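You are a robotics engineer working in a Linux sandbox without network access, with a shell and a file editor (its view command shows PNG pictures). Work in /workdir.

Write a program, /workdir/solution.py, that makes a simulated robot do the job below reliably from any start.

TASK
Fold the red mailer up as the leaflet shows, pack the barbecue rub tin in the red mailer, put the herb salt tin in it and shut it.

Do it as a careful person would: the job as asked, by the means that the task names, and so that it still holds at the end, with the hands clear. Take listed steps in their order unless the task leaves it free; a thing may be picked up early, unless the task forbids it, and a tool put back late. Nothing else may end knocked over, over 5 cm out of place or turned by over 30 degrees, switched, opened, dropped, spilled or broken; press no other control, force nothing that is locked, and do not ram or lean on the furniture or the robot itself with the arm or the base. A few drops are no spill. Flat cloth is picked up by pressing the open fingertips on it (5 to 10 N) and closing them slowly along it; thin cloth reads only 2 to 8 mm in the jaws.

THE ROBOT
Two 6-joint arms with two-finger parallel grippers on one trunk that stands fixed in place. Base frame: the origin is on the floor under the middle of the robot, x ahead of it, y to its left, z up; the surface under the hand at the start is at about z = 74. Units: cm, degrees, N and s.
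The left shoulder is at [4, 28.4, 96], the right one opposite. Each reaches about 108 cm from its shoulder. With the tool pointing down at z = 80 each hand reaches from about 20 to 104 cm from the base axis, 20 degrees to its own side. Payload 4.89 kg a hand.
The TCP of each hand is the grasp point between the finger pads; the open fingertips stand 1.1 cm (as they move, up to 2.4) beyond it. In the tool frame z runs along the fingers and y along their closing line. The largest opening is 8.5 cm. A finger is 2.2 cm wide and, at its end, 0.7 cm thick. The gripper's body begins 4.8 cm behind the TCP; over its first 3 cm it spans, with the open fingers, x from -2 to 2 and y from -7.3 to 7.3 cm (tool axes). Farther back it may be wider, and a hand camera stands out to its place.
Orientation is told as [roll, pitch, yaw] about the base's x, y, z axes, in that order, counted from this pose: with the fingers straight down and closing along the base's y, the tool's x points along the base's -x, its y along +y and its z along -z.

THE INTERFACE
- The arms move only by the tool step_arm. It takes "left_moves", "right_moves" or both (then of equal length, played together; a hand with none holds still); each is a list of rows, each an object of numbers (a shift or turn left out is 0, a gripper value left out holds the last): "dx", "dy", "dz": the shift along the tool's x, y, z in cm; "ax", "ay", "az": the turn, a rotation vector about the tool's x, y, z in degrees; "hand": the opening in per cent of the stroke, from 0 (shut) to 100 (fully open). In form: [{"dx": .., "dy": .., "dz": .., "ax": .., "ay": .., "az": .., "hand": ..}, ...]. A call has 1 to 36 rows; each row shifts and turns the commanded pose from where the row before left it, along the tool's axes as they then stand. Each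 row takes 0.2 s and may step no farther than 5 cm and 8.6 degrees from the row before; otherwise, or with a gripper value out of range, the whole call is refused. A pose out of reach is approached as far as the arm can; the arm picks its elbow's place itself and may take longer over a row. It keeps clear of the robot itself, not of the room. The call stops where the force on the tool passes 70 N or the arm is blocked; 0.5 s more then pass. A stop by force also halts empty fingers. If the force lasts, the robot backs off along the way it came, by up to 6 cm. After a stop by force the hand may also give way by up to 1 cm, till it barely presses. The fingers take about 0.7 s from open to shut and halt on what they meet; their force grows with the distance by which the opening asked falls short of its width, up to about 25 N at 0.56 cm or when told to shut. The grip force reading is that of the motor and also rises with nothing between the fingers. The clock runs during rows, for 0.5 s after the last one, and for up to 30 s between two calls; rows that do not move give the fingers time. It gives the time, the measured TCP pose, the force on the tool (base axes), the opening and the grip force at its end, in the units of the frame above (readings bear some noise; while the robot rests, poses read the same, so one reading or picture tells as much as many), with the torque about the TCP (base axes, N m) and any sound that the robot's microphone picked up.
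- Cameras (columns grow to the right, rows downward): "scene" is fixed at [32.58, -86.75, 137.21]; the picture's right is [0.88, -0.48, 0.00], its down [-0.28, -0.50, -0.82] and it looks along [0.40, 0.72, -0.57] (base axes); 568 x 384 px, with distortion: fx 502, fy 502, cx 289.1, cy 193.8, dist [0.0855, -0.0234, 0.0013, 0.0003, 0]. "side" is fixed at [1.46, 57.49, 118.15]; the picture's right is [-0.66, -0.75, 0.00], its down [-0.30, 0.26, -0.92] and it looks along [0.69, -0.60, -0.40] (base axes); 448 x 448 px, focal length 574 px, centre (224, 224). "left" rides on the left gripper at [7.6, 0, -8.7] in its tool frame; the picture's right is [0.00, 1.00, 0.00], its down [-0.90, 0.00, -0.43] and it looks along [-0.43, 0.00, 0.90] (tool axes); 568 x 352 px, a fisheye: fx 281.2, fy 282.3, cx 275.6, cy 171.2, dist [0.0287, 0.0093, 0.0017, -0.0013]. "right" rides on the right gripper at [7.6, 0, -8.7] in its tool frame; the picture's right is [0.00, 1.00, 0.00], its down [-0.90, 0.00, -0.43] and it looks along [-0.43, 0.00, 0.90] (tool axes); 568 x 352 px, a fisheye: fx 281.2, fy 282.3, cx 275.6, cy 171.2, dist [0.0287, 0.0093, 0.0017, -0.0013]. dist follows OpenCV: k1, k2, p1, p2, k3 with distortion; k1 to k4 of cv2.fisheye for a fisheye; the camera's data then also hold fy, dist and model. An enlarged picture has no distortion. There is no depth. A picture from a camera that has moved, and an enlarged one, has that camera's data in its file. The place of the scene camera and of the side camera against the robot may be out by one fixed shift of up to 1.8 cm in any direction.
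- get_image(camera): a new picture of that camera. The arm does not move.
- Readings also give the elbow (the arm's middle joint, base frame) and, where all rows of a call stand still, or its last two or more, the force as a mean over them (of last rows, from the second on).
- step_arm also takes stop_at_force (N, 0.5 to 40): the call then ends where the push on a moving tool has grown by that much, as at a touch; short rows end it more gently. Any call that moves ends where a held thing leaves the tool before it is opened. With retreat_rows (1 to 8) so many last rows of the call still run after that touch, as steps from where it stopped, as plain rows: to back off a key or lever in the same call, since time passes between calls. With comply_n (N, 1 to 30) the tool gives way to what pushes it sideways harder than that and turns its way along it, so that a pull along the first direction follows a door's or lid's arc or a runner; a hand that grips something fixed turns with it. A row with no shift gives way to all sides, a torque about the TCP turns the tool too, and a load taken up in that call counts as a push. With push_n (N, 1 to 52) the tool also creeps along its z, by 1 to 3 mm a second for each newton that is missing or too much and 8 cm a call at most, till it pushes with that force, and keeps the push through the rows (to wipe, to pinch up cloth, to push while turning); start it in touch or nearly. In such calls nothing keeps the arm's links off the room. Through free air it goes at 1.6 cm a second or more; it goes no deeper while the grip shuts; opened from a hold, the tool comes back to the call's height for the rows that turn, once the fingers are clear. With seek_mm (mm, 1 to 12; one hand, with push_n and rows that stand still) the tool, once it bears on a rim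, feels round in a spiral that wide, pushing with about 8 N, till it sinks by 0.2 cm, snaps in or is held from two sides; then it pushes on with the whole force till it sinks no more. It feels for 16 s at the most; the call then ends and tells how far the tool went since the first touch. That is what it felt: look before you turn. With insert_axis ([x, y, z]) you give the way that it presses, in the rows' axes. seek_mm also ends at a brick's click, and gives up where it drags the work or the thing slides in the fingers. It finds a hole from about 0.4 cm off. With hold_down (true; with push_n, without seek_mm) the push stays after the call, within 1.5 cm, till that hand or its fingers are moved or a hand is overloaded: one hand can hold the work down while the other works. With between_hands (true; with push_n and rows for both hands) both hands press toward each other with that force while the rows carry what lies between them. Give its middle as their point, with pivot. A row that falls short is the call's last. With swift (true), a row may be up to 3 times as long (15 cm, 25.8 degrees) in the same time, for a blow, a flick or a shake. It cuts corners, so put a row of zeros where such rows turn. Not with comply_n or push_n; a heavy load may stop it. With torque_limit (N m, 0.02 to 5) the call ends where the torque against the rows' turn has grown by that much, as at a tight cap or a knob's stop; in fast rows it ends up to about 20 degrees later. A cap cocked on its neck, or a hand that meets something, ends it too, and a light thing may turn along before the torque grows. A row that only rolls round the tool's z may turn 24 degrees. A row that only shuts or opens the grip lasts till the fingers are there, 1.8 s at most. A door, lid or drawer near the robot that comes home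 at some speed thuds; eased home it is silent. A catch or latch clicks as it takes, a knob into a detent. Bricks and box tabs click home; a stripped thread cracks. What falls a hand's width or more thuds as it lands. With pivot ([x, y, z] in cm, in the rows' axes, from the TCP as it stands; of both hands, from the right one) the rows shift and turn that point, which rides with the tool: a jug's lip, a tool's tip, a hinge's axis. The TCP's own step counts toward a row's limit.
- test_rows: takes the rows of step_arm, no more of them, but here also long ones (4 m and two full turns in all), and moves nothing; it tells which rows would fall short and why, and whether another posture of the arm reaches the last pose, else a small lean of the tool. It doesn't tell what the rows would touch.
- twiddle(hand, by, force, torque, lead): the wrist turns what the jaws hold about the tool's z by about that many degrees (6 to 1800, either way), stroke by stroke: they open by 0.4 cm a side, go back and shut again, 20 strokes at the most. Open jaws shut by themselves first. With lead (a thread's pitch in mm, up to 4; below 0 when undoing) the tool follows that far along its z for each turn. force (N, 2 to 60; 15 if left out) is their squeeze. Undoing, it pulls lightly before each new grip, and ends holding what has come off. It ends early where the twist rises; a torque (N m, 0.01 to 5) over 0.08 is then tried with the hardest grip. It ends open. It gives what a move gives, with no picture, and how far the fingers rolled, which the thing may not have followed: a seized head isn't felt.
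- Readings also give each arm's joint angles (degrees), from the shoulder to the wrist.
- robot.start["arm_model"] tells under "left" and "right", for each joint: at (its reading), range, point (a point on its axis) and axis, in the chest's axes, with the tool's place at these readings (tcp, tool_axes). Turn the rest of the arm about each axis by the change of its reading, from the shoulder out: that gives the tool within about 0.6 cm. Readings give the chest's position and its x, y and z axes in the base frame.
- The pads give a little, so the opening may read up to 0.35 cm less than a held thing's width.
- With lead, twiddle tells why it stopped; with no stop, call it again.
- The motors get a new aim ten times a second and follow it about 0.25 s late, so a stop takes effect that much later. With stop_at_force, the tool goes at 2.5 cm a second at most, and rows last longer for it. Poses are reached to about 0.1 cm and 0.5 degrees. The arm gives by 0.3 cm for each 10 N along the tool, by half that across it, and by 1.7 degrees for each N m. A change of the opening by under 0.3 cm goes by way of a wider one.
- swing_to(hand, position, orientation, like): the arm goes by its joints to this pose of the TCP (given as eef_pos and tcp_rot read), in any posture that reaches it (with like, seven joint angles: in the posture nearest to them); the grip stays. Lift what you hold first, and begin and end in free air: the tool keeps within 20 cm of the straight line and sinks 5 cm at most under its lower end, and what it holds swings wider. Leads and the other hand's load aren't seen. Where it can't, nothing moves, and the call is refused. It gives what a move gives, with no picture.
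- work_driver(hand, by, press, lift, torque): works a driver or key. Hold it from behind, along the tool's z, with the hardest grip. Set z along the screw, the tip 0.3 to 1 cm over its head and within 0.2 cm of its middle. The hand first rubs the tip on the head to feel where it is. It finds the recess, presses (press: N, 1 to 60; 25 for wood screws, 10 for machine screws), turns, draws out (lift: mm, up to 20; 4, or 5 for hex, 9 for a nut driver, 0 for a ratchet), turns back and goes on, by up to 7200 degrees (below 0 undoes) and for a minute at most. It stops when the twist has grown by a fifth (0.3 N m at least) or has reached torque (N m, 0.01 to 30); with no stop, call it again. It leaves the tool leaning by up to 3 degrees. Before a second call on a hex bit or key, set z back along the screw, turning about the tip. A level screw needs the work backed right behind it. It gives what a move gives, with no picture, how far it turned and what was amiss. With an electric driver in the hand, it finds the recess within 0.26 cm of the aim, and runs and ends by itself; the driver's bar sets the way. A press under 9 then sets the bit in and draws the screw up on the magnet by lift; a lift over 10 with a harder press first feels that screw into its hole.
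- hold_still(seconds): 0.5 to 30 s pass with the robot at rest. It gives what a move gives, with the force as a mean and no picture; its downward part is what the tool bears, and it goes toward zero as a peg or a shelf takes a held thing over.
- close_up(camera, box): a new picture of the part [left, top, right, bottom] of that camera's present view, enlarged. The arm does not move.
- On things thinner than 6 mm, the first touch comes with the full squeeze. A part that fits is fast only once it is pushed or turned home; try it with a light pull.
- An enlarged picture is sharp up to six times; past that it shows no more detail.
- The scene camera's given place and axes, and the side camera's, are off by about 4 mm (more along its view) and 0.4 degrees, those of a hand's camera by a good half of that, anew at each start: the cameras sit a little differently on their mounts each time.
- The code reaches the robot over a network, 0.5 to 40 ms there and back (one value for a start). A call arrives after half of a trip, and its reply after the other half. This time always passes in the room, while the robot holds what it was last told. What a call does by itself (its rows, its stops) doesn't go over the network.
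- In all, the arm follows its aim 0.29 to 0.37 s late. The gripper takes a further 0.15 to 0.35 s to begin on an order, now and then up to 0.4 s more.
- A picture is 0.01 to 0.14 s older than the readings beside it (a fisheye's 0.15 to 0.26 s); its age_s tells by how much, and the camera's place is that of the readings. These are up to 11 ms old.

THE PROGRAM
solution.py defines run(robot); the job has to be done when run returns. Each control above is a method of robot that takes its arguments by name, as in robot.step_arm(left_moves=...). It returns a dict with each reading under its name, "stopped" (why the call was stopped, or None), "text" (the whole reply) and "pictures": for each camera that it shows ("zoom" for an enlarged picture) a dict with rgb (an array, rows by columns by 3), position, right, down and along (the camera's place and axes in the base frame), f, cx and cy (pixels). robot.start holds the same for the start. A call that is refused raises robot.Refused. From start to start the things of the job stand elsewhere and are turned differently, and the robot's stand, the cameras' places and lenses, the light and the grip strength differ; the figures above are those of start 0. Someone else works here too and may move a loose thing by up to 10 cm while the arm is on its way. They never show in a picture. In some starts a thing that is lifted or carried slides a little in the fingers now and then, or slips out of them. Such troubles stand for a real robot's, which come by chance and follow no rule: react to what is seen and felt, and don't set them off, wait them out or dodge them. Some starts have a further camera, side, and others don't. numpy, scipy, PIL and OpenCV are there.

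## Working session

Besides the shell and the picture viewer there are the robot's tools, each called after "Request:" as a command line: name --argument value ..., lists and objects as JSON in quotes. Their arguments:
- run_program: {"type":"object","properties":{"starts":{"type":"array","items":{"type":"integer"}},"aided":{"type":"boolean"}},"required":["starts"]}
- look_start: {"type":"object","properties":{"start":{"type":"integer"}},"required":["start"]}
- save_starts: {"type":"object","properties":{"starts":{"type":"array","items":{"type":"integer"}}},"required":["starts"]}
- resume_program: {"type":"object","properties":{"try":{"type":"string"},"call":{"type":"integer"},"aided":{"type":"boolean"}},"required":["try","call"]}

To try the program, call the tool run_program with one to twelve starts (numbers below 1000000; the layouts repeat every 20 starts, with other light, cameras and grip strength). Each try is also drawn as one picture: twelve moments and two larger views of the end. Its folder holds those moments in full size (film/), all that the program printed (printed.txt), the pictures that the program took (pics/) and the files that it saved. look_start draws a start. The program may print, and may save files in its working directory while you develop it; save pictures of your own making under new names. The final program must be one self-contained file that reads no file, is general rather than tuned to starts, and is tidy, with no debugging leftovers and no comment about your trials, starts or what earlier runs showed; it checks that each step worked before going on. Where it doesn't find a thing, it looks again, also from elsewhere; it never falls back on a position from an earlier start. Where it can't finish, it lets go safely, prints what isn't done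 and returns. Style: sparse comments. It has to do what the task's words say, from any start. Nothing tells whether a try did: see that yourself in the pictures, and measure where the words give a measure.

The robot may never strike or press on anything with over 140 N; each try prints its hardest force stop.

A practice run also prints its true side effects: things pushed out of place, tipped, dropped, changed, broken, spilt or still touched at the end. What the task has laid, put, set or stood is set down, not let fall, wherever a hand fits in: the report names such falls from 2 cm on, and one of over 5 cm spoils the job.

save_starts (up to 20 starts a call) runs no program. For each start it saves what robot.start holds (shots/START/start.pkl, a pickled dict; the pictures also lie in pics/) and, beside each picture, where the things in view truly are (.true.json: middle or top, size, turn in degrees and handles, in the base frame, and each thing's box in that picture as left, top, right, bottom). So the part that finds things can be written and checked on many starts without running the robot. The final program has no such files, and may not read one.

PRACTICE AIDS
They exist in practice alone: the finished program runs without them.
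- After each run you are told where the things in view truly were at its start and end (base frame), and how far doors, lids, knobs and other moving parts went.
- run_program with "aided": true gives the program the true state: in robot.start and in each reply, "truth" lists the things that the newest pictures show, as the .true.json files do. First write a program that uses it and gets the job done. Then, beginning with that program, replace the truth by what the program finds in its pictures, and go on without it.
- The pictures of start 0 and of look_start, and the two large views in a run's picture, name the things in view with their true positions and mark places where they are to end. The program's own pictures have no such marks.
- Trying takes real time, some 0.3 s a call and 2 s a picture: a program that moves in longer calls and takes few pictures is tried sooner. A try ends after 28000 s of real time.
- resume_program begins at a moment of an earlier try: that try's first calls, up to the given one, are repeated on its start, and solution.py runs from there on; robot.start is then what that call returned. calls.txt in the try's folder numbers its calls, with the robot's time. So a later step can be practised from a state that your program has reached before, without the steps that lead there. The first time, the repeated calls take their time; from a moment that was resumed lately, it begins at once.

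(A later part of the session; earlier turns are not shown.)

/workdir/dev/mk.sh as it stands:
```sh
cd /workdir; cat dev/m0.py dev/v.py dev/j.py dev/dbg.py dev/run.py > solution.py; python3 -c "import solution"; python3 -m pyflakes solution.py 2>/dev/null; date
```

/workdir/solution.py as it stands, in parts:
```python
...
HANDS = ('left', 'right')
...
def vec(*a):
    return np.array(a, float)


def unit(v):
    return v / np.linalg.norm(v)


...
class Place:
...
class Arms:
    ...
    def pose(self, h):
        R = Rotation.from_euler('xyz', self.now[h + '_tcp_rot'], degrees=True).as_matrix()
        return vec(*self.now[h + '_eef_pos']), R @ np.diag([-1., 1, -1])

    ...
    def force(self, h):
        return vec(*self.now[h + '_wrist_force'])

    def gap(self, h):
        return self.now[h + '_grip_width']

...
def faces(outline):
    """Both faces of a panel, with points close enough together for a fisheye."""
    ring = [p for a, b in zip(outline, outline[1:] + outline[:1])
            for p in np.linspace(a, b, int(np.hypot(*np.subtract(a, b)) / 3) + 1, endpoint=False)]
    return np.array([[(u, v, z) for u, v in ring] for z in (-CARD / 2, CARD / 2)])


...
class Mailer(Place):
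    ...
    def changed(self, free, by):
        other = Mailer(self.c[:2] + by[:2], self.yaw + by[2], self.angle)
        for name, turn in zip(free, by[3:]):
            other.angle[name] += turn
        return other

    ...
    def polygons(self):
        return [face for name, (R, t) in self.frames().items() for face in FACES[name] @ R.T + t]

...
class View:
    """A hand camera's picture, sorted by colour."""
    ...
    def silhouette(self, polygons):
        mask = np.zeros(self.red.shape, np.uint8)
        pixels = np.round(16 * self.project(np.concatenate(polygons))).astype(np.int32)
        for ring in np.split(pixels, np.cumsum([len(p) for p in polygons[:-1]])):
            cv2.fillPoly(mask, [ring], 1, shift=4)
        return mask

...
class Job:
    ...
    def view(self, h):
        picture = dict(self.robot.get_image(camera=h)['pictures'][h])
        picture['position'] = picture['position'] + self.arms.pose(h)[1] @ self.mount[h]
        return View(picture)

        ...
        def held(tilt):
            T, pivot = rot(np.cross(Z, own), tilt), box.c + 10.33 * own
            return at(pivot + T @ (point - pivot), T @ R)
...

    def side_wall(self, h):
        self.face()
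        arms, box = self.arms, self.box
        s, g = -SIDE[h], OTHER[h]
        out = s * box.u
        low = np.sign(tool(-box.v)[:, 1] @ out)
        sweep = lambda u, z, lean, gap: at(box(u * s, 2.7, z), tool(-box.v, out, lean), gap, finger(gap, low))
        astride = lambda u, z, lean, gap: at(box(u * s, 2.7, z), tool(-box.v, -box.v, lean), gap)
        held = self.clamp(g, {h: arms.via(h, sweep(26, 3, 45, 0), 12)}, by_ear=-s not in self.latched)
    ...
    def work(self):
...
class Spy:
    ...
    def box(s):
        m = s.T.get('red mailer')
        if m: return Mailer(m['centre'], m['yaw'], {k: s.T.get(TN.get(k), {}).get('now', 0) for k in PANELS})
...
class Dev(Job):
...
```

```bash
mkdir -p /tmp/mock && cd /tmp/mock && cat > /workdir/dev/mock.py <<'E'
import sys, pickle, traceback
sys.path.insert(0,'/workdir')
import solution as S
from solution import *
n=int(sys.argv[1]) if len(sys.argv)>1 else 5
st=pickle.load(open(f'/workdir/shots/{n}/start.pkl','rb'))
def stack():
    f=sys._getframe(1); o={}
    while f: o.setdefault(f.f_code.co_name,f); f=f.f_back
    return o
class Mock:
    class Refused(Exception): pass
    def __init__(s):
        s.start=st; a=Arms(s); s.P={h:a.pose(h) for h in HANDS}; s.g={h:8.5 for h in HANDS}; s.t=0; s.job=None
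        s.b=Mailer((66,4),float(sys.argv[2]) if len(sys.argv)>2 else 130); s.tins={'y':Place((60,35),30),'g':Place((72,-33),100)}; s.held={}; s.pics=0; s.calls=0
    def reply(s,text=''):
        r={'t':s.t,'stopped':None,'text':text}
        for h in HANDS:
            p,R=s.P[h]; r[h+'_eef_pos']=list(p); r[h+'_tcp_rot']=list(Rotation.from_matrix(R@np.diag([-1.,1,-1])).as_euler('xyz',degrees=True)); r[h+'_wrist_force']=[0,0,0]
            r[h+'_grip_width']=5.4 if h in s.held else max(.28,s.g[h])
        return r
    def step_arm(s,**k):
        s.calls+=1
        for h in HANDS:
            rows=k.get(h+'_moves')
            if not rows: continue
            assert len(rows)<=36
            for r in rows:
                p,R=s.P[h]; d=vec(*[r.get(a,0) for a in('dx','dy','dz')]); w=vec(*[r.get(a,0) for a in('ax','ay','az')])
                assert np.linalg.norm(d)<=5 and np.linalg.norm(w)<=8.6
                s.P[h]=p+R@d,R@Rotation.from_rotvec(w,degrees=True).as_matrix()
                if 'hand' in r: s.g[h]=r['hand']*.085
            p,R=s.P[h]
            for c,t in s.tins.items():
                if s.g[h]<1 and h not in s.held and 'pick' in stack() and np.linalg.norm(p-t.c)<4: s.held[h]=c
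            if s.g[h]>6: s.held.pop(h,None)
            if h in s.held: s.tins[s.held[h]]=Place(p,np.degrees(np.arctan2(R[1,0],R[0,0])))
            m=len(rows)
        s.t+=.2*m+.5
        return s.reply('heard: click, click' if 'side_wall' in stack() else '')
    def hold_still(s,seconds): s.t+=seconds; return s.reply()
    def get_image(s,camera):
        s.pics+=1; f=stack()
        if s.job.box is not None and 'survey' not in f: s.b=s.job.box.changed((),np.zeros(3))
        if 'pry' in f: s.b.angle[f['pry'].f_locals['name']]=24
        p,R=s.P[camera]; pic=dict(st['pictures'][camera]); pic.update(position=p+R@vec(7.6,0,-8.7),right=R@Y,down=R@unit(vec(-.9,0,-.43)),along=R@unit(vec(-.43,0,.9)))
        v=View(pic); im=np.zeros((352,568,3),np.uint8)+np.uint8([70,55,40])
        im[v.silhouette([faces([(46.5,-63),(115,-63),(115,58),(46.5,58)])[0]+74*Z])>0]=220
        im[v.silhouette(s.b.polygons())>0]=(190,55,55)
        for c,t in s.tins.items(): im[v.silhouette([np.array([t(a,b,1.9) for a,b in((4.2,2.7),(-4.2,2.7),(-4.2,-2.7),(4.2,-2.7))])])>0]=(230,180,30) if c=='y' else (40,130,70)
        pic['rgb']=im
        return {'pictures':{camera:pic}}
S.mount_error=lambda *a: np.zeros(3)
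m=Mock(); j=(Dev(Spy(m)) if hasattr(S,'Dev') else Job(m)); m.job=j; j.work(); print(m.t,m.calls,m.pics)
E
time python3 /workdir/dev/mock.py; grep '^#' log.txt | cut -c1-150 | head -90
```

```text
Both tins are packed and the mailer is shut.
498.60000000000025 208 63
# 8 tin barb [60.01 35.  ] 30
# 8 tin herb [ 72.02 -33.05] 100
# table (np.float64(46.5), np.float64(-63.0), np.float64(58.0)) {'left': array([0., 0., 0.]), 'right': array([0., 0., 0.])}
# 8 survey mis 0.002 [66.01  3.98] 129.9 
## move the barbecue rub tin aside
# 10 tin barb [60.02 35.01] 30
# 18 tin barb [60.1 44. ] 180
# 21 look 0.4s mis 0.001 [66.01  3.98] 129.9 
## move the herb salt tin aside
# 23 tin herb [ 72.01 -32.98] 100
# 31 tin herb [ 72.1 -44. ] 180
# 34 look 0.4s mis 0.001 [66.01  3.98] 129.9 
## raise the front wall
## lay the blank out
# 36 moved? False 0.00 0.000
# 42 look 0.4s mis 0.001 [60.37  5.87] 178.6 
# 44 moved? False 0.00 0.000
# 53 pry mis 0.002 [60.25  6.  ] 178.6 f=25
# 60 look 0.4s mis 0.001 [60.25  6.  ] 178.6 f=88 Lfe=-25 Rfe=-25
## raise the back wall
# 62 moved? False 0.00 0.000
# 71 pry mis 0.003 [60.25  6.  ] 178.6 f=88 t=24 Lfe=-25 Rfe=-25
# 73 moved? False 0.00 0.000
# 93 look 0.4s mis 0.002 [60.25  6.  ] 178.6 f=88 b=78 l=-24 t=2 Lfe=-25 Rfe=-25
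## fold the right ears in
## turn the mailer to the robot
# 95 moved? False 0.00 0.000
# 103 look 0.4s mis 0.001 [59.5  0. ] -90.0 f=88 b=78 l=-24 t=2 Lfe=-25 Rfe=-25
# 105 moved? False 0.00 0.000
# 125 look 0.5s mis 0.001 [59.5  0. ] -90.0 f=88 b=78 l=-24 t=2 Lfe=-25 Rfe=90 Rbe=90
## fold the left ears in
# 127 moved? False 0.00 0.000
# 147 look 0.6s mis 0.001 [59.5  0. ] -90.0 f=88 b=78 l=-24 t=2 Lfe=90 Lbe=90 Rfe=90 Rbe=90
## lock the left side wall
# 149 moved? False 0.00 0.000
# 170 look 0.6s mis 0.001 [59.5  0. ] -90.0 f=89 b=90 l=-24 t=2 Lfe=90 Lbe=90 Lo=90 Lt=90 Li=90 Rfe=90 Rbe=90
## lock the right side wall
# 172 moved? False 0.00 0.000
# 192 look 0.6s mis 0.002 [59.5  0. ] -90.0 f=89 b=90 l=-24 t=2 Lfe=90 Lbe=90 Lo=90 Lt=90 Li=90 Rfe=90 Rbe=90 Ro=90 Rt=90 Ri=90
## pack the barbecue rub tin
# 194 tin barb [60. 44.] 180
# 199 moved? False 0.00 0.000
# 208 tin barb [59.8  2.4] 180
# 211 look 0.5s mis 0.002 [59.5  0. ] -90.0 f=89 b=90 l=-24 t=2 Lfe=90 Lbe=90 Lo=90 Lt=90 Li=90 Rfe=90 Rbe=90 Ro=90 Rt=90 Ri=90
## pack the herb salt tin
# 213 tin herb [ 72. -44.] 180
# 218 moved? False 0.00 0.000
# 223 tin herb [59.8 -2.4] 180
# 226 look 0.5s mis 0.002 [59.5  0. ] -90.0 f=89 b=90 l=-24 t=2 Lfe=90 Lbe=90 Lo=90 Lt=90 Li=90 Rfe=90 Rbe=90 Ro=90 Rt=90 Ri=90
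## fold the left wing
# 228 moved? False 0.00 0.000
# 242 look 0.6s mis 0.002 [59.5  0. ] -90.0 f=89 b=90 l=-24 t=2 Lfe=90 Lbe=90 Lw=88 Lo=90 Lt=90 Li=90 Rfe=90 Rbe=90 Ro=90 Rt=90 Ri=90
## fold the right wing
# 244 moved? False 0.00 0.000
# 258 look 0.6s mis 0.002 [59.5  0. ] -90.0 f=89 b=90 l=-24 t=2 Lfe=90 Lbe=90 Lw=88 Lo=90 Lt=90 Li=90 Rfe=90 Rbe=90 Rw=88 Ro=90 Rt=90 Ri=90
## fold the tuck
# 260 moved? False 0.00 0.000
# 270 look 0.6s mis 0.003 [59.5  0. ] -90.0 f=89 b=90 l=4 t=58 Lfe=90 Lbe=90 Lw=88 Lo=90 Lt=90 Li=90 Rfe=90 Rbe=90 Rw=88 Ro=90 Rt=90 Ri=90
## shut the lid
# 272 moved? False 0.00 0.000
# 283 look 0.5s mis 0.005 [59.5  0. ] -90.0 f=89 b=90 l=90 t=89 Lfe=90 Lbe=90 Lw=88 Lo=90 Lt=90 Li=90 Rfe=90 Rbe=90 Rw=88 Ro=90 Rt=90 Ri=90
real	0m19.456s
user	0m18.841s
sys	0m0.840s
```

Request:
run_program --starts '[2,4,7,17,3,10]' --aided true

```text
start 2: the program ran to its end; ended at 641 s after 315 calls; force stops 0; side effects: none; picture: runs/033_start2/film.png
truly, at the start (base frame, cm): red mailer middle [51.5, 11.4, 74.1], turned -160.0 degrees; barbecue rub tin middle [57.7, 32.1, 74.9], turned -6.0 degrees; red mailer inside top [51.6, 11.0, 74.3], turned -160.0 degrees; herb salt tin middle [57.9, -33.4, 74.9], turned 23.0 degrees; red mailer left front ear middle [60.2, 23.8, 74.1], turned to -0.0 degrees (shut 90.0, open 0.0); pusher middle [60.5, 65.0, 78.0], turned -96.0 degrees; red mailer lid middle [57.4, -5.0, 74.1], turned to -0.0 degrees (shut 90.0, open 0.0); red mailer tuck flap middle [60.3, -12.8, 74.1], turned to -0.0 degrees (shut 90.0, open 0.0); red mailer right lid wing middle [46.6, -9.0, 74.1], turned to 0.0 degrees (shut 90.0, open 0.0); red mailer back wall middle [54.5, 3.1, 74.1], turned to -0.0 degrees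 (shut 90.0, open 0.0); red mailer front wall middle [48.5, 19.6, 74.1], turned to 0.0 degrees (shut 90.0, open 0.0); red mailer right back ear middle [42.7, -1.0, 74.1], turned to 0.0 degrees (shut 90.0, open 0.0); red mailer left lid wing middle [68.3, -1.1, 74.1], turned to 0.0 degrees (shut 90.0, open 0.0); red mailer left wall top middle [67.4, 17.2, 74.1], turned to 0.0 degrees (shut 90.0, open 0.0); red mailer left inner wall middle [70.6, 18.4, 74.1], turned to 0.0 degrees (shut 90.0, open 0.0); red mailer left outer wall middle [64.1, 16.0, 74.1], turned to -0.0 degrees (shut 90.0, open 0.0)
truly, at the end (base frame, cm): red mailer middle [51.6, -0.4, 74.1], turned -91.0 degrees; barbecue rub tin middle [57.6, 44.0, 74.9], turned 0.0 degrees; red mailer inside top [52.0, -0.4, 74.3], turned -91.0 degrees; herb salt tin middle [58.2, -44.0, 74.9], turned 0.0 degrees; red mailer right lid wing middle [61.5, -12.0, 84.9], turned to 0.2 degrees (shut 90.0, open 0.0); red mailer left lid wing middle [61.7, 11.0, 84.9], turned to 0.2 degrees (shut 90.0, open 0.0); red mailer tuck flap middle [66.3, -0.5, 91.7], turned to 2.2 degrees (shut 90.0, open 0.0); red mailer left inner wall middle [51.8, 15.9, 78.9], turned to 60.1 degrees (shut 90.0, open 0.0); red mailer lid middle [61.6, -0.5, 84.8], turned to -24.6 degrees (shut 90.0, open 0.0); red mailer right back ear middle [55.3, -10.4, 77.6], turned to 89.7 degrees (shut 90.0, open 0.0); red mailer left back ear middle [55.5, 9.6, 77.6], turned to 89.5 degrees (shut 90.0, open 0.0); red mailer right front ear middle [48.4, -10.3, 77.2], turned to 89.5 degrees (shut 90.0, open 0.0); red mailer left front ear middle [48.6, 9.7, 77.2], turned to 89.6 degrees (shut 90.0, open 0.0); red mailer left wall top middle [51.8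, 16.4, 75.6], turned to 32.1 degrees (shut 90.0, open 0.0); red mailer left outer wall middle [51.8, 13.1, 74.8], turned to 11.3 degrees (shut 90.0, open 0.0); red mailer right wall top middle [51.4, -17.4, 74.2], turned to 0.5 degrees (shut 90.0, open 0.0)
truly, parts that move: red mailer left front ear turns from 90 (shut) to 0 (open) degrees: -0 at the start, -53.9 to 152.4 on the way, 89.6 at the end; red mailer lid turns from 90 (shut) to 0 (open) degrees: -0 at the start, -46.8 to 4.9 on the way, -24.6 at the end; red mailer tuck flap turns from 90 (shut) to 0 (open) degrees: -0 at the start, -18.4 to 50.5 on the way, 2.2 at the end; red mailer right lid wing turns from 90 (shut) to 0 (open) degrees: 0 at the start, 0 to 0.3 on the way, 0.2 at the end; red mailer back wall turns from 90 (shut) to 0 (open) degrees: -0 at the start, -0 to 143 on the way, 79.5 at the end; red mailer front wall turns from 90 (shut) to 0 (open) degrees: 0 at the start, 0 to 153.6 on the way, 90 at the end; red mailer right back ear turns from 90 (shut) to 0 (open) degrees: 0 at the start, -18.2 to 151.8 on the way, 89.7 at the end; red mailer left lid wing turns from 90 (shut) to 0 (open) degrees: 0 at the start, 0 to 0.3 on the way, 0.2 at the end
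Stopped: could not lock the left side wall. Not done: lock the left side wall, lock the right side wall, pack the barbecue rub tin, pack the herb salt tin, fold the left wing, fold the right wing, fold the tuck, shut the lid.

start 4: the program ran to its end; ended at 635 s after 310 calls; force stops 0; side effects: none; picture: runs/033_start4/film.png
truly, at the start (base frame, cm): red mailer middle [72.6, -1.7, 74.1], turned -47.0 degrees; barbecue rub tin middle [68.1, 34.1, 74.9], turned -90.0 degrees; red mailer inside top [72.9, -1.5, 74.3], turned -47.0 degrees; herb salt tin middle [72.5, -29.4, 74.9], turned -92.0 degrees; red mailer right front ear middle [74.9, -16.8, 74.1], turned to -0.0 degrees (shut 90.0, open 0.0); red mailer front wall middle [66.2, -7.8, 74.1], turned to 0.0 degrees (shut 90.0, open 0.0); red mailer right outer wall middle [81.9, -11.6, 74.1], turned to -0.0 degrees (shut 90.0, open 0.0); red mailer right wall top middle [84.2, -14.1, 74.1], turned to 0.0 degrees (shut 90.0, open 0.0); red mailer right inner wall middle [86.6, -16.6, 74.1], turned to 0.0 degrees (shut 90.0, open 0.0); red mailer left lid wing middle [77.5, 18.6, 74.1], turned to 0.0 degrees (shut 90.0, open 0.0); red mailer left back ear middle [70.4, 13.3, 74.1], turned to 0.0 degrees (shut 90.0, open 0.0); red mailer left front ear middle [57.7, 1.4, 74.1], turned to -0.0 degrees (shut 90.0, open 0.0); red mailer left inner wall middle [58.6, 13.1, 74.1], turned to 0.0 degrees (shut 90.0, open 0.0); red mailer left wall top middle [61.0, 10.6, 74.1], turned to 0.0 degrees (shut 90.0, open 0.0); red mailer right back ear middle [87.5, -4.9, 74.1], turned to 0.0 degrees (shut 90.0, open 0.0); red mailer left outer wall middle [63.4, 8.1, 74.1], turned to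 -0.0 degrees (shut 90.0, open 0.0)
truly, at the end (base frame, cm): red mailer middle [63.7, -0.7, 74.1], turned -90.0 degrees; barbecue rub tin middle [63.8, 4.6, 75.2], turned -179.0 degrees; red mailer inside top [64.1, -0.7, 74.3], turned -90.0 degrees; herb salt tin middle [64.3, -3.2, 75.2], turned -180.0 degrees; red mailer tuck flap middle [74.5, -0.8, 93.2], turned to -3.2 degrees (shut 90.0, open 0.0); red mailer right lid wing middle [69.2, -10.0, 86.5], turned to 88.6 degrees (shut 90.0, open 0.0); red mailer lid middle [71.4, -0.7, 85.6], turned to -21.4 degrees (shut 90.0, open 0.0); red mailer left lid wing middle [69.2, 8.6, 86.4], turned to 87.9 degrees (shut 90.0, open 0.0); red mailer right wall top middle [63.7, -10.7, 80.5], turned to 85.4 degrees (shut 90.0, open 0.0); red mailer back wall middle [69.4, -0.7, 77.3], turned to 90.0 degrees (shut 90.0, open 0.0); red mailer right back ear middle [66.8, -10.7, 77.2], turned to 89.5 degrees (shut 90.0, open 0.0); red mailer right inner wall middle [63.7, -10.3, 77.4], turned to 93.9 degrees (shut 90.0, open 0.0); red mailer right outer wall middle [63.7, -11.1, 77.3], turned to 89.6 degrees (shut 90.0, open 0.0); red mailer left wall top middle [63.8, 9.3, 80.5], turned to 79.8 degrees (shut 90.0, open 0.0); red mailer right front ear middle [60.5, -10.7, 77.2], turned to 89.5 degrees (shut 90.0, open 0.0); red mailer left back ear middle [66.9, 9.3, 77.2], turned to 89.5 degrees (shut 90.0, open 0.0)
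truly, parts that move: red mailer right front ear turns from 90 (shut) to 0 (open) degrees: -0 at the start, -48.5 to 152.1 on the way, 89.5 at the end; red mailer front wall turns from 90 (shut) to 0 (open) degrees: 0 at the start, 0 to 152 on the way, 89.9 at the end; red mailer right outer wall turns from 90 (shut) to 0 (open) degrees: -0 at the start, -0.1 to 90.4 on the way, 89.6 at the end; red mailer right wall top turns from 90 (shut) to 0 (open) degrees: 0 at the start, -0.1 to 99.4 on the way, 85.4 at the end; red mailer right inner wall turns from 90 (shut) to 0 (open) degrees: 0 at the start, 0 to 109.2 on the way, 93.9 at the end; red mailer left lid wing turns from 90 (shut) to 0 (open) degrees: 0 at the start, -0.2 to 148.5 on the way, 87.9 at the end; red mailer left back ear turns from 90 (shut) to 0 (open) degrees: 0 at the start, -21.8 to 152.2 on the way, 89.5 at the end; red mailer left front ear turns from 90 (shut) to 0 (open) degrees: -0 at the start, -48.5 to 152.5 on the way, 89.5 at the end
Stopped: a hand fell short of its goal. Not done: fold the tuck, shut the lid.

start 7: the program ran to its end; ended at 563 s after 281 calls; force stops 1, the hardest at 74 N; side effects: none; picture: runs/033_start7/film.png
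truly, at the start (base frame, cm): red mailer middle [61.4, 7.2, 74.1], turned 123.0 degrees; barbecue rub tin middle [87.4, 32.1, 74.9], turned 69.0 degrees; red mailer inside top [61.1, 7.0, 74.3], turned 123.0 degrees; herb salt tin middle [66.9, -26.7, 74.9], turned -6.0 degrees; red mailer left inner wall middle [72.5, -9.9, 74.1], turned to 0.0 degrees (shut 90.0, open 0.0); red mailer left wall top middle [70.6, -7.0, 74.1], turned to 0.0 degrees (shut 90.0, open 0.0); red mailer left back ear middle [60.9, -8.0, 74.1], turned to 0.0 degrees (shut 90.0, open 0.0); red mailer right front ear middle [61.9, 22.4, 74.1], turned to -0.0 degrees (shut 90.0, open 0.0); red mailer left outer wall middle [68.8, -4.1, 74.1], turned to -0.0 degrees (shut 90.0, open 0.0); red mailer left lid wing middle [53.0, -11.9, 74.1], turned to 0.0 degrees (shut 90.0, open 0.0); red mailer right wall top middle [52.2, 21.5, 74.1], turned to 0.0 degrees (shut 90.0, open 0.0); red mailer right inner wall middle [50.4, 24.4, 74.1], turned to 0.0 degrees (shut 90.0, open 0.0); red mailer right outer wall middle [54.1, 18.6, 74.1], turned to 0.0 degrees (shut 90.0, open 0.0); red mailer front wall middle [68.8, 12.0, 74.1], turned to 0.0 degrees (shut 90.0, open 0.0); red mailer left front ear middle [75.5, 1.4, 74.1], turned to -0.0 degrees (shut 90.0, open 0.0); mailer leaflet middle [105.1, -17.3, 87.3], turned -93.0 degrees
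truly, at the end (base frame, cm): red mailer middle [58.9, -0.1, 74.1], turned -89.0 degrees; barbecue rub tin middle [74.7, 43.9, 74.9], turned 0.0 degrees; red mailer inside top [59.3, 0.0, 74.3], turned -89.0 degrees; herb salt tin middle [66.8, -43.9, 74.9], turned 0.0 degrees; red mailer left lid wing middle [68.7, 11.7, 84.9], turned to 0.2 degrees (shut 90.0, open 0.0); red mailer right lid wing middle [69.1, -11.4, 84.9], turned to 0.2 degrees (shut 90.0, open 0.0); red mailer tuck flap middle [73.6, 0.2, 91.6], turned to 1.9 degrees (shut 90.0, open 0.0); red mailer left inner wall middle [58.6, 16.5, 78.8], turned to 65.0 degrees (shut 90.0, open 0.0); red mailer lid middle [68.9, 0.1, 84.8], turned to -25.1 degrees (shut 90.0, open 0.0); red mailer left back ear middle [62.5, 10.1, 77.6], turned to 87.7 degrees (shut 90.0, open 0.0); red mailer right back ear middle [62.8, -10.0, 77.6], turned to 90.0 degrees (shut 90.0, open 0.0); red mailer right front ear middle [55.8, -10.1, 77.3], turned to 89.5 degrees (shut 90.0, open 0.0); red mailer left front ear middle [55.4, 9.9, 77.3], turned to 89.9 degrees (shut 90.0, open 0.0); red mailer left wall top middle [58.6, 16.8, 75.6], turned to 22.8 degrees (shut 90.0, open 0.0); red mailer left outer wall middle [58.7, 13.4, 74.8], turned to 11.1 degrees (shut 90.0, open 0.0); red mailer right wall top middle [59.3, -17.0, 74.2], turned to 0.6 degrees (shut 90.0, open 0.0)
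truly, parts that move: red mailer left inner wall turns from 90 (shut) to 0 (open) degrees: 0 at the start, 0 to 122.3 on the way, 65 at the end; red mailer left wall top turns from 90 (shut) to 0 (open) degrees: 0 at the start, 0 to 79.4 on the way, 22.8 at the end; red mailer left back ear turns from 90 (shut) to 0 (open) degrees: 0 at the start, -19.1 to 151.6 on the way, 87.7 at the end; red mailer right front ear turns from 90 (shut) to 0 (open) degrees: -0 at the start, -29.1 to 152 on the way, 89.5 at the end; red mailer left outer wall turns from 90 (shut) to 0 (open) degrees: -0 at the start, -1 to 90.4 on the way, 11.1 at the end; red mailer left lid wing turns from 90 (shut) to 0 (open) degrees: 0 at the start, 0 to 0.3 on the way, 0.2 at the end; red mailer right wall top turns from 90 (shut) to 0 (open) degrees: 0 at the start, -0.1 to 0.7 on the way, 0.6 at the end; red mailer right inner wall turns from 90 (shut) to 0 (open) degrees: 0 at the start, 0 to 0.3 on the way, 0.2 at the end
Stopped: could not lock the left side wall (stopped in row 4 (left hand): the force on the tool passed its limit at 74 N (the readings are from after the stop); the commanded pose is now the measured one). Not done: lock the left side wall, lock the right side wall, pack the barbecue rub tin, pack the herb salt tin, fold the left wing, fold the right wing, fold the tuck, shut the lid.

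start 17: the program ran to its end; ended at 653 s after 329 calls; force stops 1, the hardest at 70 N; side effects: none; picture: runs/033_start17/film.png
truly, at the start (base frame, cm): red mailer middle [55.4, -6.6, 74.1], turned -77.0 degrees; barbecue rub tin middle [55.9, 35.2, 74.9], turned 57.0 degrees; red mailer inside top [55.8, -6.5, 74.3], turned -77.0 degrees; herb salt tin middle [46.2, -33.2, 74.9], turned -5.0 degrees; red mailer left inner wall middle [50.8, 13.3, 74.1], turned to 0.0 degrees (shut 90.0, open 0.0); red mailer left wall top middle [51.6, 10.0, 74.1], turned to 0.0 degrees (shut 90.0, open 0.0); red mailer right inner wall middle [60.1, -26.4, 74.1], turned to 0.0 degrees (shut 90.0, open 0.0); red mailer left outer wall middle [52.4, 6.6, 74.1], turned to -0.0 degrees (shut 90.0, open 0.0); red mailer right wall top middle [59.3, -23.1, 74.1], turned to 0.0 degrees (shut 90.0, open 0.0); red mailer left back ear middle [61.1, 7.6, 74.1], turned to 0.0 degrees (shut 90.0, open 0.0); red mailer left front ear middle [44.2, 3.7, 74.1], turned to -0.0 degrees (shut 90.0, open 0.0); red mailer right outer wall middle [58.5, -19.7, 74.1], turned to -0.0 degrees (shut 90.0, open 0.0); red mailer right back ear middle [66.7, -16.8, 74.1], turned to 0.0 degrees (shut 90.0, open 0.0); red mailer left lid wing middle [69.9, 8.6, 74.1], turned to 0.0 degrees (shut 90.0, open 0.0); red mailer right front ear middle [49.8, -20.7, 74.1], turned to -0.0 degrees (shut 90.0, open 0.0); mailer leaflet middle [95.9, -24.1, 87.3], turned -96.0 degrees
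truly, at the end (base frame, cm): red mailer middle [55.7, -0.8, 74.1], turned -87.0 degrees; barbecue rub tin middle [56.2, 44.1, 74.9], turned 0.0 degrees; red mailer inside top [56.1, -0.7, 74.3], turned -87.0 degrees; herb salt tin middle [46.2, -44.0, 74.9], turned 0.0 degrees; red mailer left lid wing middle [65.2, 11.2, 84.9], turned to 0.2 degrees (shut 90.0, open 0.0); red mailer right lid wing middle [66.2, -11.8, 84.9], turned to 0.3 degrees (shut 90.0, open 0.0); red mailer tuck flap middle [70.4, -0.1, 91.6], turned to 2.5 degrees (shut 90.0, open 0.0); red mailer left inner wall middle [55.0, 15.6, 78.8], turned to 63.6 degrees (shut 90.0, open 0.0); red mailer lid middle [65.7, -0.3, 84.8], turned to -24.7 degrees (shut 90.0, open 0.0); red mailer right back ear middle [59.9, -10.6, 77.6], turned to 89.5 degrees (shut 90.0, open 0.0); red mailer left back ear middle [59.0, 9.5, 77.6], turned to 87.8 degrees (shut 90.0, open 0.0); red mailer right front ear middle [53.0, -10.9, 77.2], turned to 90.0 degrees (shut 90.0, open 0.0); red mailer left wall top middle [55.0, 16.0, 75.6], turned to 28.1 degrees (shut 90.0, open 0.0); red mailer left front ear middle [52.1, 9.2, 77.2], turned to 88.1 degrees (shut 90.0, open 0.0); red mailer left outer wall middle [55.1, 12.7, 74.8], turned to 11.2 degrees (shut 90.0, open 0.0); red mailer right wall top middle [56.5, -17.7, 74.2], turned to 0.5 degrees (shut 90.0, open 0.0)
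truly, parts that move: red mailer left inner wall turns from 90 (shut) to 0 (open) degrees: 0 at the start, 0 to 121.8 on the way, 63.6 at the end; red mailer left wall top turns from 90 (shut) to 0 (open) degrees: 0 at the start, -0.5 to 83 on the way, 28.1 at the end; red mailer right inner wall turns from 90 (shut) to 0 (open) degrees: 0 at the start, 0 to 0 on the way, -0 at the end; red mailer left outer wall turns from 90 (shut) to 0 (open) degrees: -0 at the start, -1 to 90.4 on the way, 11.2 at the end; red mailer right wall top turns from 90 (shut) to 0 (open) degrees: 0 at the start, -0.1 to 0.6 on the way, 0.5 at the end; red mailer left back ear turns from 90 (shut) to 0 (open) degrees: 0 at the start, -17.4 to 151.1 on the way, 87.8 at the end; red mailer left front ear turns from 90 (shut) to 0 (open) degrees: -0 at the start, -50.9 to 152.6 on the way, 88.1 at the end; red mailer right outer wall turns from 90 (shut) to 0 (open) degrees: -0 at the start, -0.1 to 5.9 on the way, 0.5 at the end
Stopped: could not lock the left side wall (stopped in row 3 (left hand): the held thing left the tool; the commanded pose is now the measured one). Not done: lock the left side wall, lock the right side wall, pack the barbecue rub tin, pack the herb salt tin, fold the left wing, fold the right wing, fold the tuck, shut the lid.

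start 3: the program ran to its end; ended at 588 s after 280 calls; force stops 0; side effects: none; picture: runs/033_start3/film.png
truly, at the start (base frame, cm): red mailer middle [55.0, -6.8, 74.1], turned -157.0 degrees; barbecue rub tin middle [75.6, 20.0, 74.9], turned 163.0 degrees; red mailer inside top [55.1, -7.2, 74.3], turned -157.0 degrees; herb salt tin middle [69.7, -36.8, 74.9], turned 42.0 degrees; red mailer left front ear middle [63.1, 6.0, 74.1], turned to -0.0 degrees (shut 90.0, open 0.0); red mailer front wall middle [51.6, 1.2, 74.1], turned to 0.0 degrees (shut 90.0, open 0.0); red mailer tuck flap middle [64.9, -30.6, 74.1], turned to -0.0 degrees (shut 90.0, open 0.0); red mailer lid middle [61.7, -22.9, 74.1], turned to -0.0 degrees (shut 90.0, open 0.0); red mailer left lid wing middle [72.3, -18.5, 74.1], turned to 0.0 degrees (shut 90.0, open 0.0); mailer leaflet middle [93.4, -41.6, 87.3], turned -90.0 degrees; red mailer right lid wing middle [51.1, -27.4, 74.1], turned to 0.0 degrees (shut 90.0, open 0.0); red mailer left outer wall middle [67.4, -1.6, 74.1], turned to -0.0 degrees (shut 90.0, open 0.0); red mailer right front ear middle [40.1, -3.7, 74.1], turned to -0.0 degrees (shut 90.0, open 0.0); red mailer left wall top middle [70.6, -0.3, 74.1], turned to 0.0 degrees (shut 90.0, open 0.0); red mailer back wall middle [58.4, -15.0, 74.1], turned to -0.0 degrees (shut 90.0, open 0.0); red mailer left inner wall middle [73.8, 1.0, 74.1], turned to 0.0 degrees (shut 90.0, open 0.0)
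truly, at the end (base frame, cm): red mailer middle [57.3, 0.2, 74.1], turned -89.0 degrees; barbecue rub tin middle [57.6, 5.6, 75.2], turned -178.0 degrees; red mailer inside top [57.7, 0.2, 74.3], turned -89.0 degrees; herb salt tin middle [57.6, -2.4, 75.2], turned 1.0 degrees; red mailer left lid wing middle [63.1, 9.5, 86.4], turned to 89.3 degrees (shut 90.0, open 0.0); red mailer right lid wing middle [63.3, -8.9, 86.4], turned to 89.7 degrees (shut 90.0, open 0.0); red mailer tuck flap middle [69.1, 0.4, 92.8], turned to -14.1 degrees (shut 90.0, open 0.0); red mailer right wall top middle [57.5, -9.8, 80.5], turned to 85.2 degrees (shut 90.0, open 0.0); red mailer left wall top middle [57.2, 10.3, 80.5], turned to 80.4 degrees (shut 90.0, open 0.0); red mailer lid middle [65.3, 0.3, 85.5], turned to -21.1 degrees (shut 90.0, open 0.0); red mailer right back ear middle [60.7, -9.7, 77.2], turned to 89.5 degrees (shut 90.0, open 0.0); red mailer right outer wall middle [57.5, -10.1, 77.3], turned to 89.6 degrees (shut 90.0, open 0.0); red mailer left back ear middle [60.5, 10.3, 77.2], turned to 89.5 degrees (shut 90.0, open 0.0); red mailer right inner wall middle [57.4, -9.4, 77.4], turned to 94.2 degrees (shut 90.0, open 0.0); red mailer left outer wall middle [57.2, 10.6, 77.3], turned to 89.6 degrees (shut 90.0, open 0.0); red mailer left inner wall middle [57.2, 9.9, 77.5], turned to 98.9 degrees (shut 90.0, open 0.0)
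truly, parts that move: red mailer left front ear turns from 90 (shut) to 0 (open) degrees: -0 at the start, -50.5 to 152.3 on the way, 89.5 at the end; red mailer front wall turns from 90 (shut) to 0 (open) degrees: 0 at the start, 0 to 152.6 on the way, 89.8 at the end; red mailer tuck flap turns from 90 (shut) to 0 (open) degrees: -0 at the start, -37.7 to 50.5 on the way, -14.1 at the end; red mailer lid turns from 90 (shut) to 0 (open) degrees: -0 at the start, -48.2 to 4.9 on the way, -21.1 at the end; red mailer left lid wing turns from 90 (shut) to 0 (open) degrees: 0 at the start, -0.1 to 150.7 on the way, 89.3 at the end; red mailer right lid wing turns from 90 (shut) to 0 (open) degrees: 0 at the start, -0.3 to 151.3 on the way, 89.7 at the end; red mailer left outer wall turns from 90 (shut) to 0 (open) degrees: -0 at the start, -0.1 to 90.4 on the way, 89.6 at the end; red mailer right front ear turns from 90 (shut) to 0 (open) degrees: -0 at the start, -50.5 to 152.2 on the way, 89.5 at the end
Stopped: could not fold the tuck (a hand fell short of its goal). Not done: fold the tuck, shut the lid.

start 10: the program ran to its end; ended at 588 s after 284 calls; force stops 2, the hardest at 70 N; side effects: none; picture: runs/033_start10/film.png
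truly, at the start (base frame, cm): red mailer middle [58.4, -8.5, 74.1], turned -122.0 degrees; barbecue rub tin middle [65.7, 18.8, 74.9], turned 114.0 degrees; red mailer inside top [58.7, -8.7, 74.3], turned -122.0 degrees; herb salt tin middle [60.6, -45.6, 74.9], turned 155.0 degrees; red mailer left front ear middle [57.7, 6.7, 74.1], turned to -0.0 degrees (shut 90.0, open 0.0); red mailer right lid wing middle [67.1, -27.5, 74.1], turned to 0.0 degrees (shut 90.0, open 0.0); red mailer left outer wall middle [65.5, 3.0, 74.1], turned to -0.0 degrees (shut 90.0, open 0.0); red mailer left wall top middle [67.4, 5.9, 74.1], turned to 0.0 degrees (shut 90.0, open 0.0); red mailer left inner wall middle [69.2, 8.8, 74.1], turned to 0.0 degrees (shut 90.0, open 0.0); red mailer front wall middle [51.0, -3.8, 74.1], turned to 0.0 degrees (shut 90.0, open 0.0); red mailer right back ear middle [59.1, -23.7, 74.1], turned to 0.0 degrees (shut 90.0, open 0.0); red mailer right inner wall middle [47.6, -25.8, 74.1], turned to 0.0 degrees (shut 90.0, open 0.0); red mailer right wall top middle [49.4, -22.9, 74.1], turned to 0.0 degrees (shut 90.0, open 0.0); red mailer left back ear middle [72.4, -2.5, 74.1], turned to 0.0 degrees (shut 90.0, open 0.0); red mailer right outer wall middle [51.3, -19.9, 74.1], turned to -0.0 degrees (shut 90.0, open 0.0); red mailer lid middle [73.2, -17.7, 74.1], turned to -0.0 degrees (shut 90.0, open 0.0)
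truly, at the end (base frame, cm): red mailer middle [56.3, -0.9, 74.1], turned -89.0 degrees; barbecue rub tin middle [65.7, 44.0, 74.9], turned 180.0 degrees; red mailer inside top [56.7, -0.9, 74.3], turned -89.0 degrees; herb salt tin middle [60.6, -45.6, 74.9], turned 155.0 degrees; red mailer right lid wing middle [66.4, -12.2, 84.9], turned to 0.5 degrees (shut 90.0, open 0.0); red mailer left lid wing middle [66.0, 10.8, 84.9], turned to 0.6 degrees (shut 90.0, open 0.0); red mailer tuck flap middle [71.0, -0.6, 91.6], turned to 2.5 degrees (shut 90.0, open 0.0); red mailer left inner wall middle [56.0, 15.5, 78.8], turned to 61.4 degrees (shut 90.0, open 0.0); red mailer lid middle [66.2, -0.7, 84.8], turned to -25.9 degrees (shut 90.0, open 0.0); red mailer right back ear middle [60.2, -10.8, 77.5], turned to 89.2 degrees (shut 90.0, open 0.0); red mailer left back ear middle [59.8, 9.3, 77.5], turned to 87.4 degrees (shut 90.0, open 0.0); red mailer right front ear middle [53.3, -10.9, 77.2], turned to 89.6 degrees (shut 90.0, open 0.0); red mailer left wall top middle [56.0, 15.9, 75.6], turned to 30.0 degrees (shut 90.0, open 0.0); red mailer left front ear middle [52.9, 9.1, 77.2], turned to 88.8 degrees (shut 90.0, open 0.0); red mailer left outer wall middle [56.0, 12.6, 74.8], turned to 11.1 degrees (shut 90.0, open 0.0); red mailer right wall top middle [56.6, -17.9, 74.2], turned to 0.5 degrees (shut 90.0, open 0.0)
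truly, parts that move: red mailer left front ear turns from 90 (shut) to 0 (open) degrees: -0 at the start, -42.1 to 153.2 on the way, 88.8 at the end; red mailer right lid wing turns from 90 (shut) to 0 (open) degrees: 0 at the start, 0 to 0.8 on the way, 0.5 at the end; red mailer left outer wall turns from 90 (shut) to 0 (open) degrees: -0 at the start, -1.2 to 90.4 on the way, 11.1 at the end; red mailer left wall top turns from 90 (shut) to 0 (open) degrees: 0 at the start, -0.1 to 74.7 on the way, 30 at the end; red mailer left inner wall turns from 90 (shut) to 0 (open) degrees: 0 at the start, -0.1 to 113.9 on the way, 61.4 at the end; red mailer front wall turns from 90 (shut) to 0 (open) degrees: 0 at the start, 0 to 150.4 on the way, 88.7 at the end; red mailer right back ear turns from 90 (shut) to 0 (open) degrees: 0 at the start, -21.4 to 150.8 on the way, 89.2 at the end; red mailer right inner wall turns from 90 (shut) to 0 (open) degrees: 0 at the start, -0.1 to 0.2 on the way, 0.2 at the end
Stopped: could not lock the left side wall. Not done: lock the left side wall, lock the right side wall, pack the barbecue rub tin, pack the herb salt tin, fold the left wing, fold the right wing, fold the tuck, shut the lid.
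```

```bash
cd /workdir; grep '^#' runs/033_start4/log.txt | cut -c1-210 | grep -v 'moved? False'; cat runs/033*/log.txt | grep 'moved?' | awk '{print $4,$5,$6}' | sort -k2 -n -r | head -8
```

```text
# 8 tin barb [67.9 33.9] 90 err [-0.2 -0.2] 0
# 8 tin herb [ 72.5 -29.8] 90 err [ 0.  -0.4] 2
# table (np.float64(51.5), np.float64(-63.5), np.float64(58.5)) {'left': array([ 0.26,  0.37, -0.21]), 'right': array([ 0.35,  0.  , -0.59])}
# 8 survey mis 0.007 [72.78 -1.86] -46.5 err [ 0.18 -0.16] 0.5 
## move the barbecue rub tin aside
# 10 tin barb [68.1 33.9] 90 err [-0.  -0.2] 0
# 18 tin barb [68.1 44. ] 180 err [-0.2 -0. ] 0
# 21 look 1.5s mis 0.007 [72.53 -1.99] -46.9 err [-0.07 -0.29] 0.1 f=-4(0) t=2(-0)
## move the herb salt tin aside
# 23 tin herb [ 72.67 -29.69] 88 err [ 0.17 -0.29] -0
## FAILED Failed('stopped in row 9 (right hand): the held thing left the tool; the commanded pose is now the measured one')
# 32 tin herb [ 74.55 -38.35] 45 err [-0.05 -0.35] 0
# 35 look 1.0s mis 0.007 [72.53 -1.99] -46.9 err [-0.07 -0.29] 0.1 f=-4(0) t=3(-0)
## move the herb salt tin aside
# 37 tin herb [ 74.6 -38.4] 45 err [-0.  -0.4] 0
# 45 tin herb [ 74.5 -44.3] 180 err [-0.2 -0.3] 0
# 48 look 1.4s mis 0.007 [72.47 -1.99] -47.1 err [-0.13 -0.29] -0.1 f=-4(0) t=2(-0)
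## raise the front wall
## lay the blank out
# 56 look 1.0s mis 0.007 [66.59 -4.75] -20.1 err [-0.21 -0.25] -0.1 f=-4(0) t=2(0)
## lay the blank out
# 64 look 1.1s mis 0.007 [65.41 -5.61] -10.9 err [-0.19 -0.21] 0.1 f=-2(0) t=2(0)
## lay the blank out
# 72 look 0.9s mis 0.007 [65.15 -5.91] -5.7 err [-0.15 -0.21] 0.3 f=-2(0) t=4(0)
# 83 pry mis 0.012 [65.53 -5.41] -5.7 err [0.23 0.19] 0.3 f=17(20) t=4(0)
# 90 look 1.9s mis 0.013 [65.28 -5.73] -5.9 err [-0.12 -0.13] 0.1 f=95(90) t=2(0) Lfe=-28(-25) Rfe=-27(-25)
## raise the back wall
# 101 pry mis 0.007 [65.34 -5.79] -5.9 err [-0.06 -0.19] 0.1 f=95(90) t=24(21) Lfe=-28(-25) Rfe=-27(-25)
# 123 look 1.3s mis 0.014 [65.34 -5.91] -5.6 err [-0.26 -0.21] 0.4 f=91(86) b=78(80) l=-24(-25) t=10(2) Lfe=-28(-25) Lbe=0(-9) Rfe=-27(-25) Rbe=0(-9)
## fold the right ears in
## turn the mailer to the robot
# 133 look 1.3s mis 0.013 [64.44 -0.5 ] -90.0 err [ 0.04 -0.2 ] 0.0 f=94(90) b=77(78) l=-24(-25) t=1(2) Lfe=-28(-24) Lbe=0(-9) Rfe=-27(-24) Rbe=0(-9)
# 155 look 2.0s mis 0.010 [64.25 -0.56] -90.8 err [-0.05 -0.16] 0.2 f=94(88) b=79(80) l=-25(-25) t=4(2) Lfe=-28(-24) Lbe=0(-9) Rfe=90(90) Rbe=94(90)
## fold the left ears in
# 177 look 1.4s mis 0.007 [64.19 -0.69] -90.4 err [-0.01 -0.19] -0.4 f=91(89) b=79(80) l=-25(-27) t=-0(2) Lfe=90(90) Lbe=97(90) Rfe=90(90) Rbe=94(90)
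## lock the left side wall
# 200 look 1.3s mis 0.013 [64.06 -0.81] -90.4 err [-0.14 -0.11] -0.4 f=93(89) b=90(91) l=-25(-26) t=3(2) Lfe=90(90) Lbe=97(90) Lo=92(90) Lt=90(80) Li=90(99) Rfe=90(90) Rbe=94(90)
## lock the right side wall
# 222 look 1.9s mis 0.016 [63.81 -0.88] -89.8 err [-0.09 -0.18] 0.2 f=93(90) b=90(91) l=-25(-25) t=6(2) Lfe=90(90) Lbe=97(90) Lo=92(90) Lt=90(80) Li=90(99) Rfe=90(90) Rbe=94(90) Ro=92(90) Rt=94(85) Ri=94(94)
## pack the barbecue rub tin
# 224 tin barb [68.2 44. ] 180 err [-0.1  0. ] 0
## FAILED Failed('no tin between the fingers')
# 233 tin barb [72.5 47. ] 180 err [-0.2 -0.1] 0
# 236 look 1.5s mis 0.014 [64.   -0.88] -90.2 err [ 0.1  -0.18] -0.2 f=93(90) b=93(91) l=-28(-25) t=3(2) Lfe=90(90) Lbe=97(90) Lo=92(90) Lt=90(80) Li=90(99) Rfe=90(90) Rbe=94(90) Ro=92(90) Rt=94(85) Ri=94(94)
## pack the barbecue rub tin
# 238 tin barb [72.8 47.1] 0 err [ 0.1 -0. ] 0
# 255 tin barb [64.11  5.49] 178 err [0.01 0.89] -3
# 258 look 0.6s mis 0.016 [64.   -0.88] -90.2 err [ 0.1  -0.18] -0.2 f=93(90) b=93(91) l=-28(-25) t=3(2) Lfe=90(90) Lbe=97(90) Lo=92(90) Lt=90(80) Li=90(99) Rfe=90(90) Rbe=94(90) Ro=92(90) Rt=94(85) Ri=94(94)
## pack the herb salt tin
# 260 tin herb [ 74.6 -44.3] 180 err [-0.1 -0.3] 0
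# 270 tin herb [64.4 -3.5] 180 err [ 0.  -0.3] 0
# 273 look 1.8s mis 0.052 [64.   -0.81] -90.4 err [ 0.1  -0.11] -0.4 f=93(90) b=93(91) l=-28(-25) t=3(2) Lfe=90(90) Lbe=97(90) Lo=92(90) Lt=90(80) Li=90(99) Rfe=90(90) Rbe=94(90) Ro=92(90) Rt=94(85) Ri=94(94)
## fold the left wing
# 289 look 3.1s mis 0.058 [64.   -0.88] -90.2 err [ 0.2  -0.18] -0.2 f=93(90) b=93(91) l=-23(-22) t=-4(-3) Lfe=90(90) Lbe=97(90) Lw=89(88) Lo=92(90) Lt=90(80) Li=90(99) Rfe=90(90) Rbe=94(90) Ro=92(90) Rt=94(85)
## fold the right wing
# 308 look 6.3s mis 0.039 [64.   -0.88] -90.6 err [ 0.3  -0.18] -0.6 f=90(90) b=93(90) l=-23(-21) t=-7(-3) Lfe=90(90) Lbe=97(90) Lw=89(88) Lo=92(90) Lt=90(80) Li=90(99) Rfe=90(90) Rbe=94(90) Rw=97(89) Ro=92(90)
## fold the tuck
## FAILED Failed('a hand fell short of its goal')
# 310 look 0.0s mis 0.039 [64.   -0.88] -90.6 err [ 0.3  -0.18] -0.6 f=90(90) b=93(90) l=-23(-21) t=-7(-3) Lfe=90(90) Lbe=97(90) Lw=89(88) Lo=92(90) Lt=90(80) Li=90(99) Rfe=90(90) Rbe=94(90) Rw=97(89) Ro=92(90)
False 0.90 0.021
False 0.79 0.015
False 0.76 0.017
False 0.67 0.005
False 0.62 0.030
False 0.62 0.016
False 0.62 0.009
False 0.52 0.017
```

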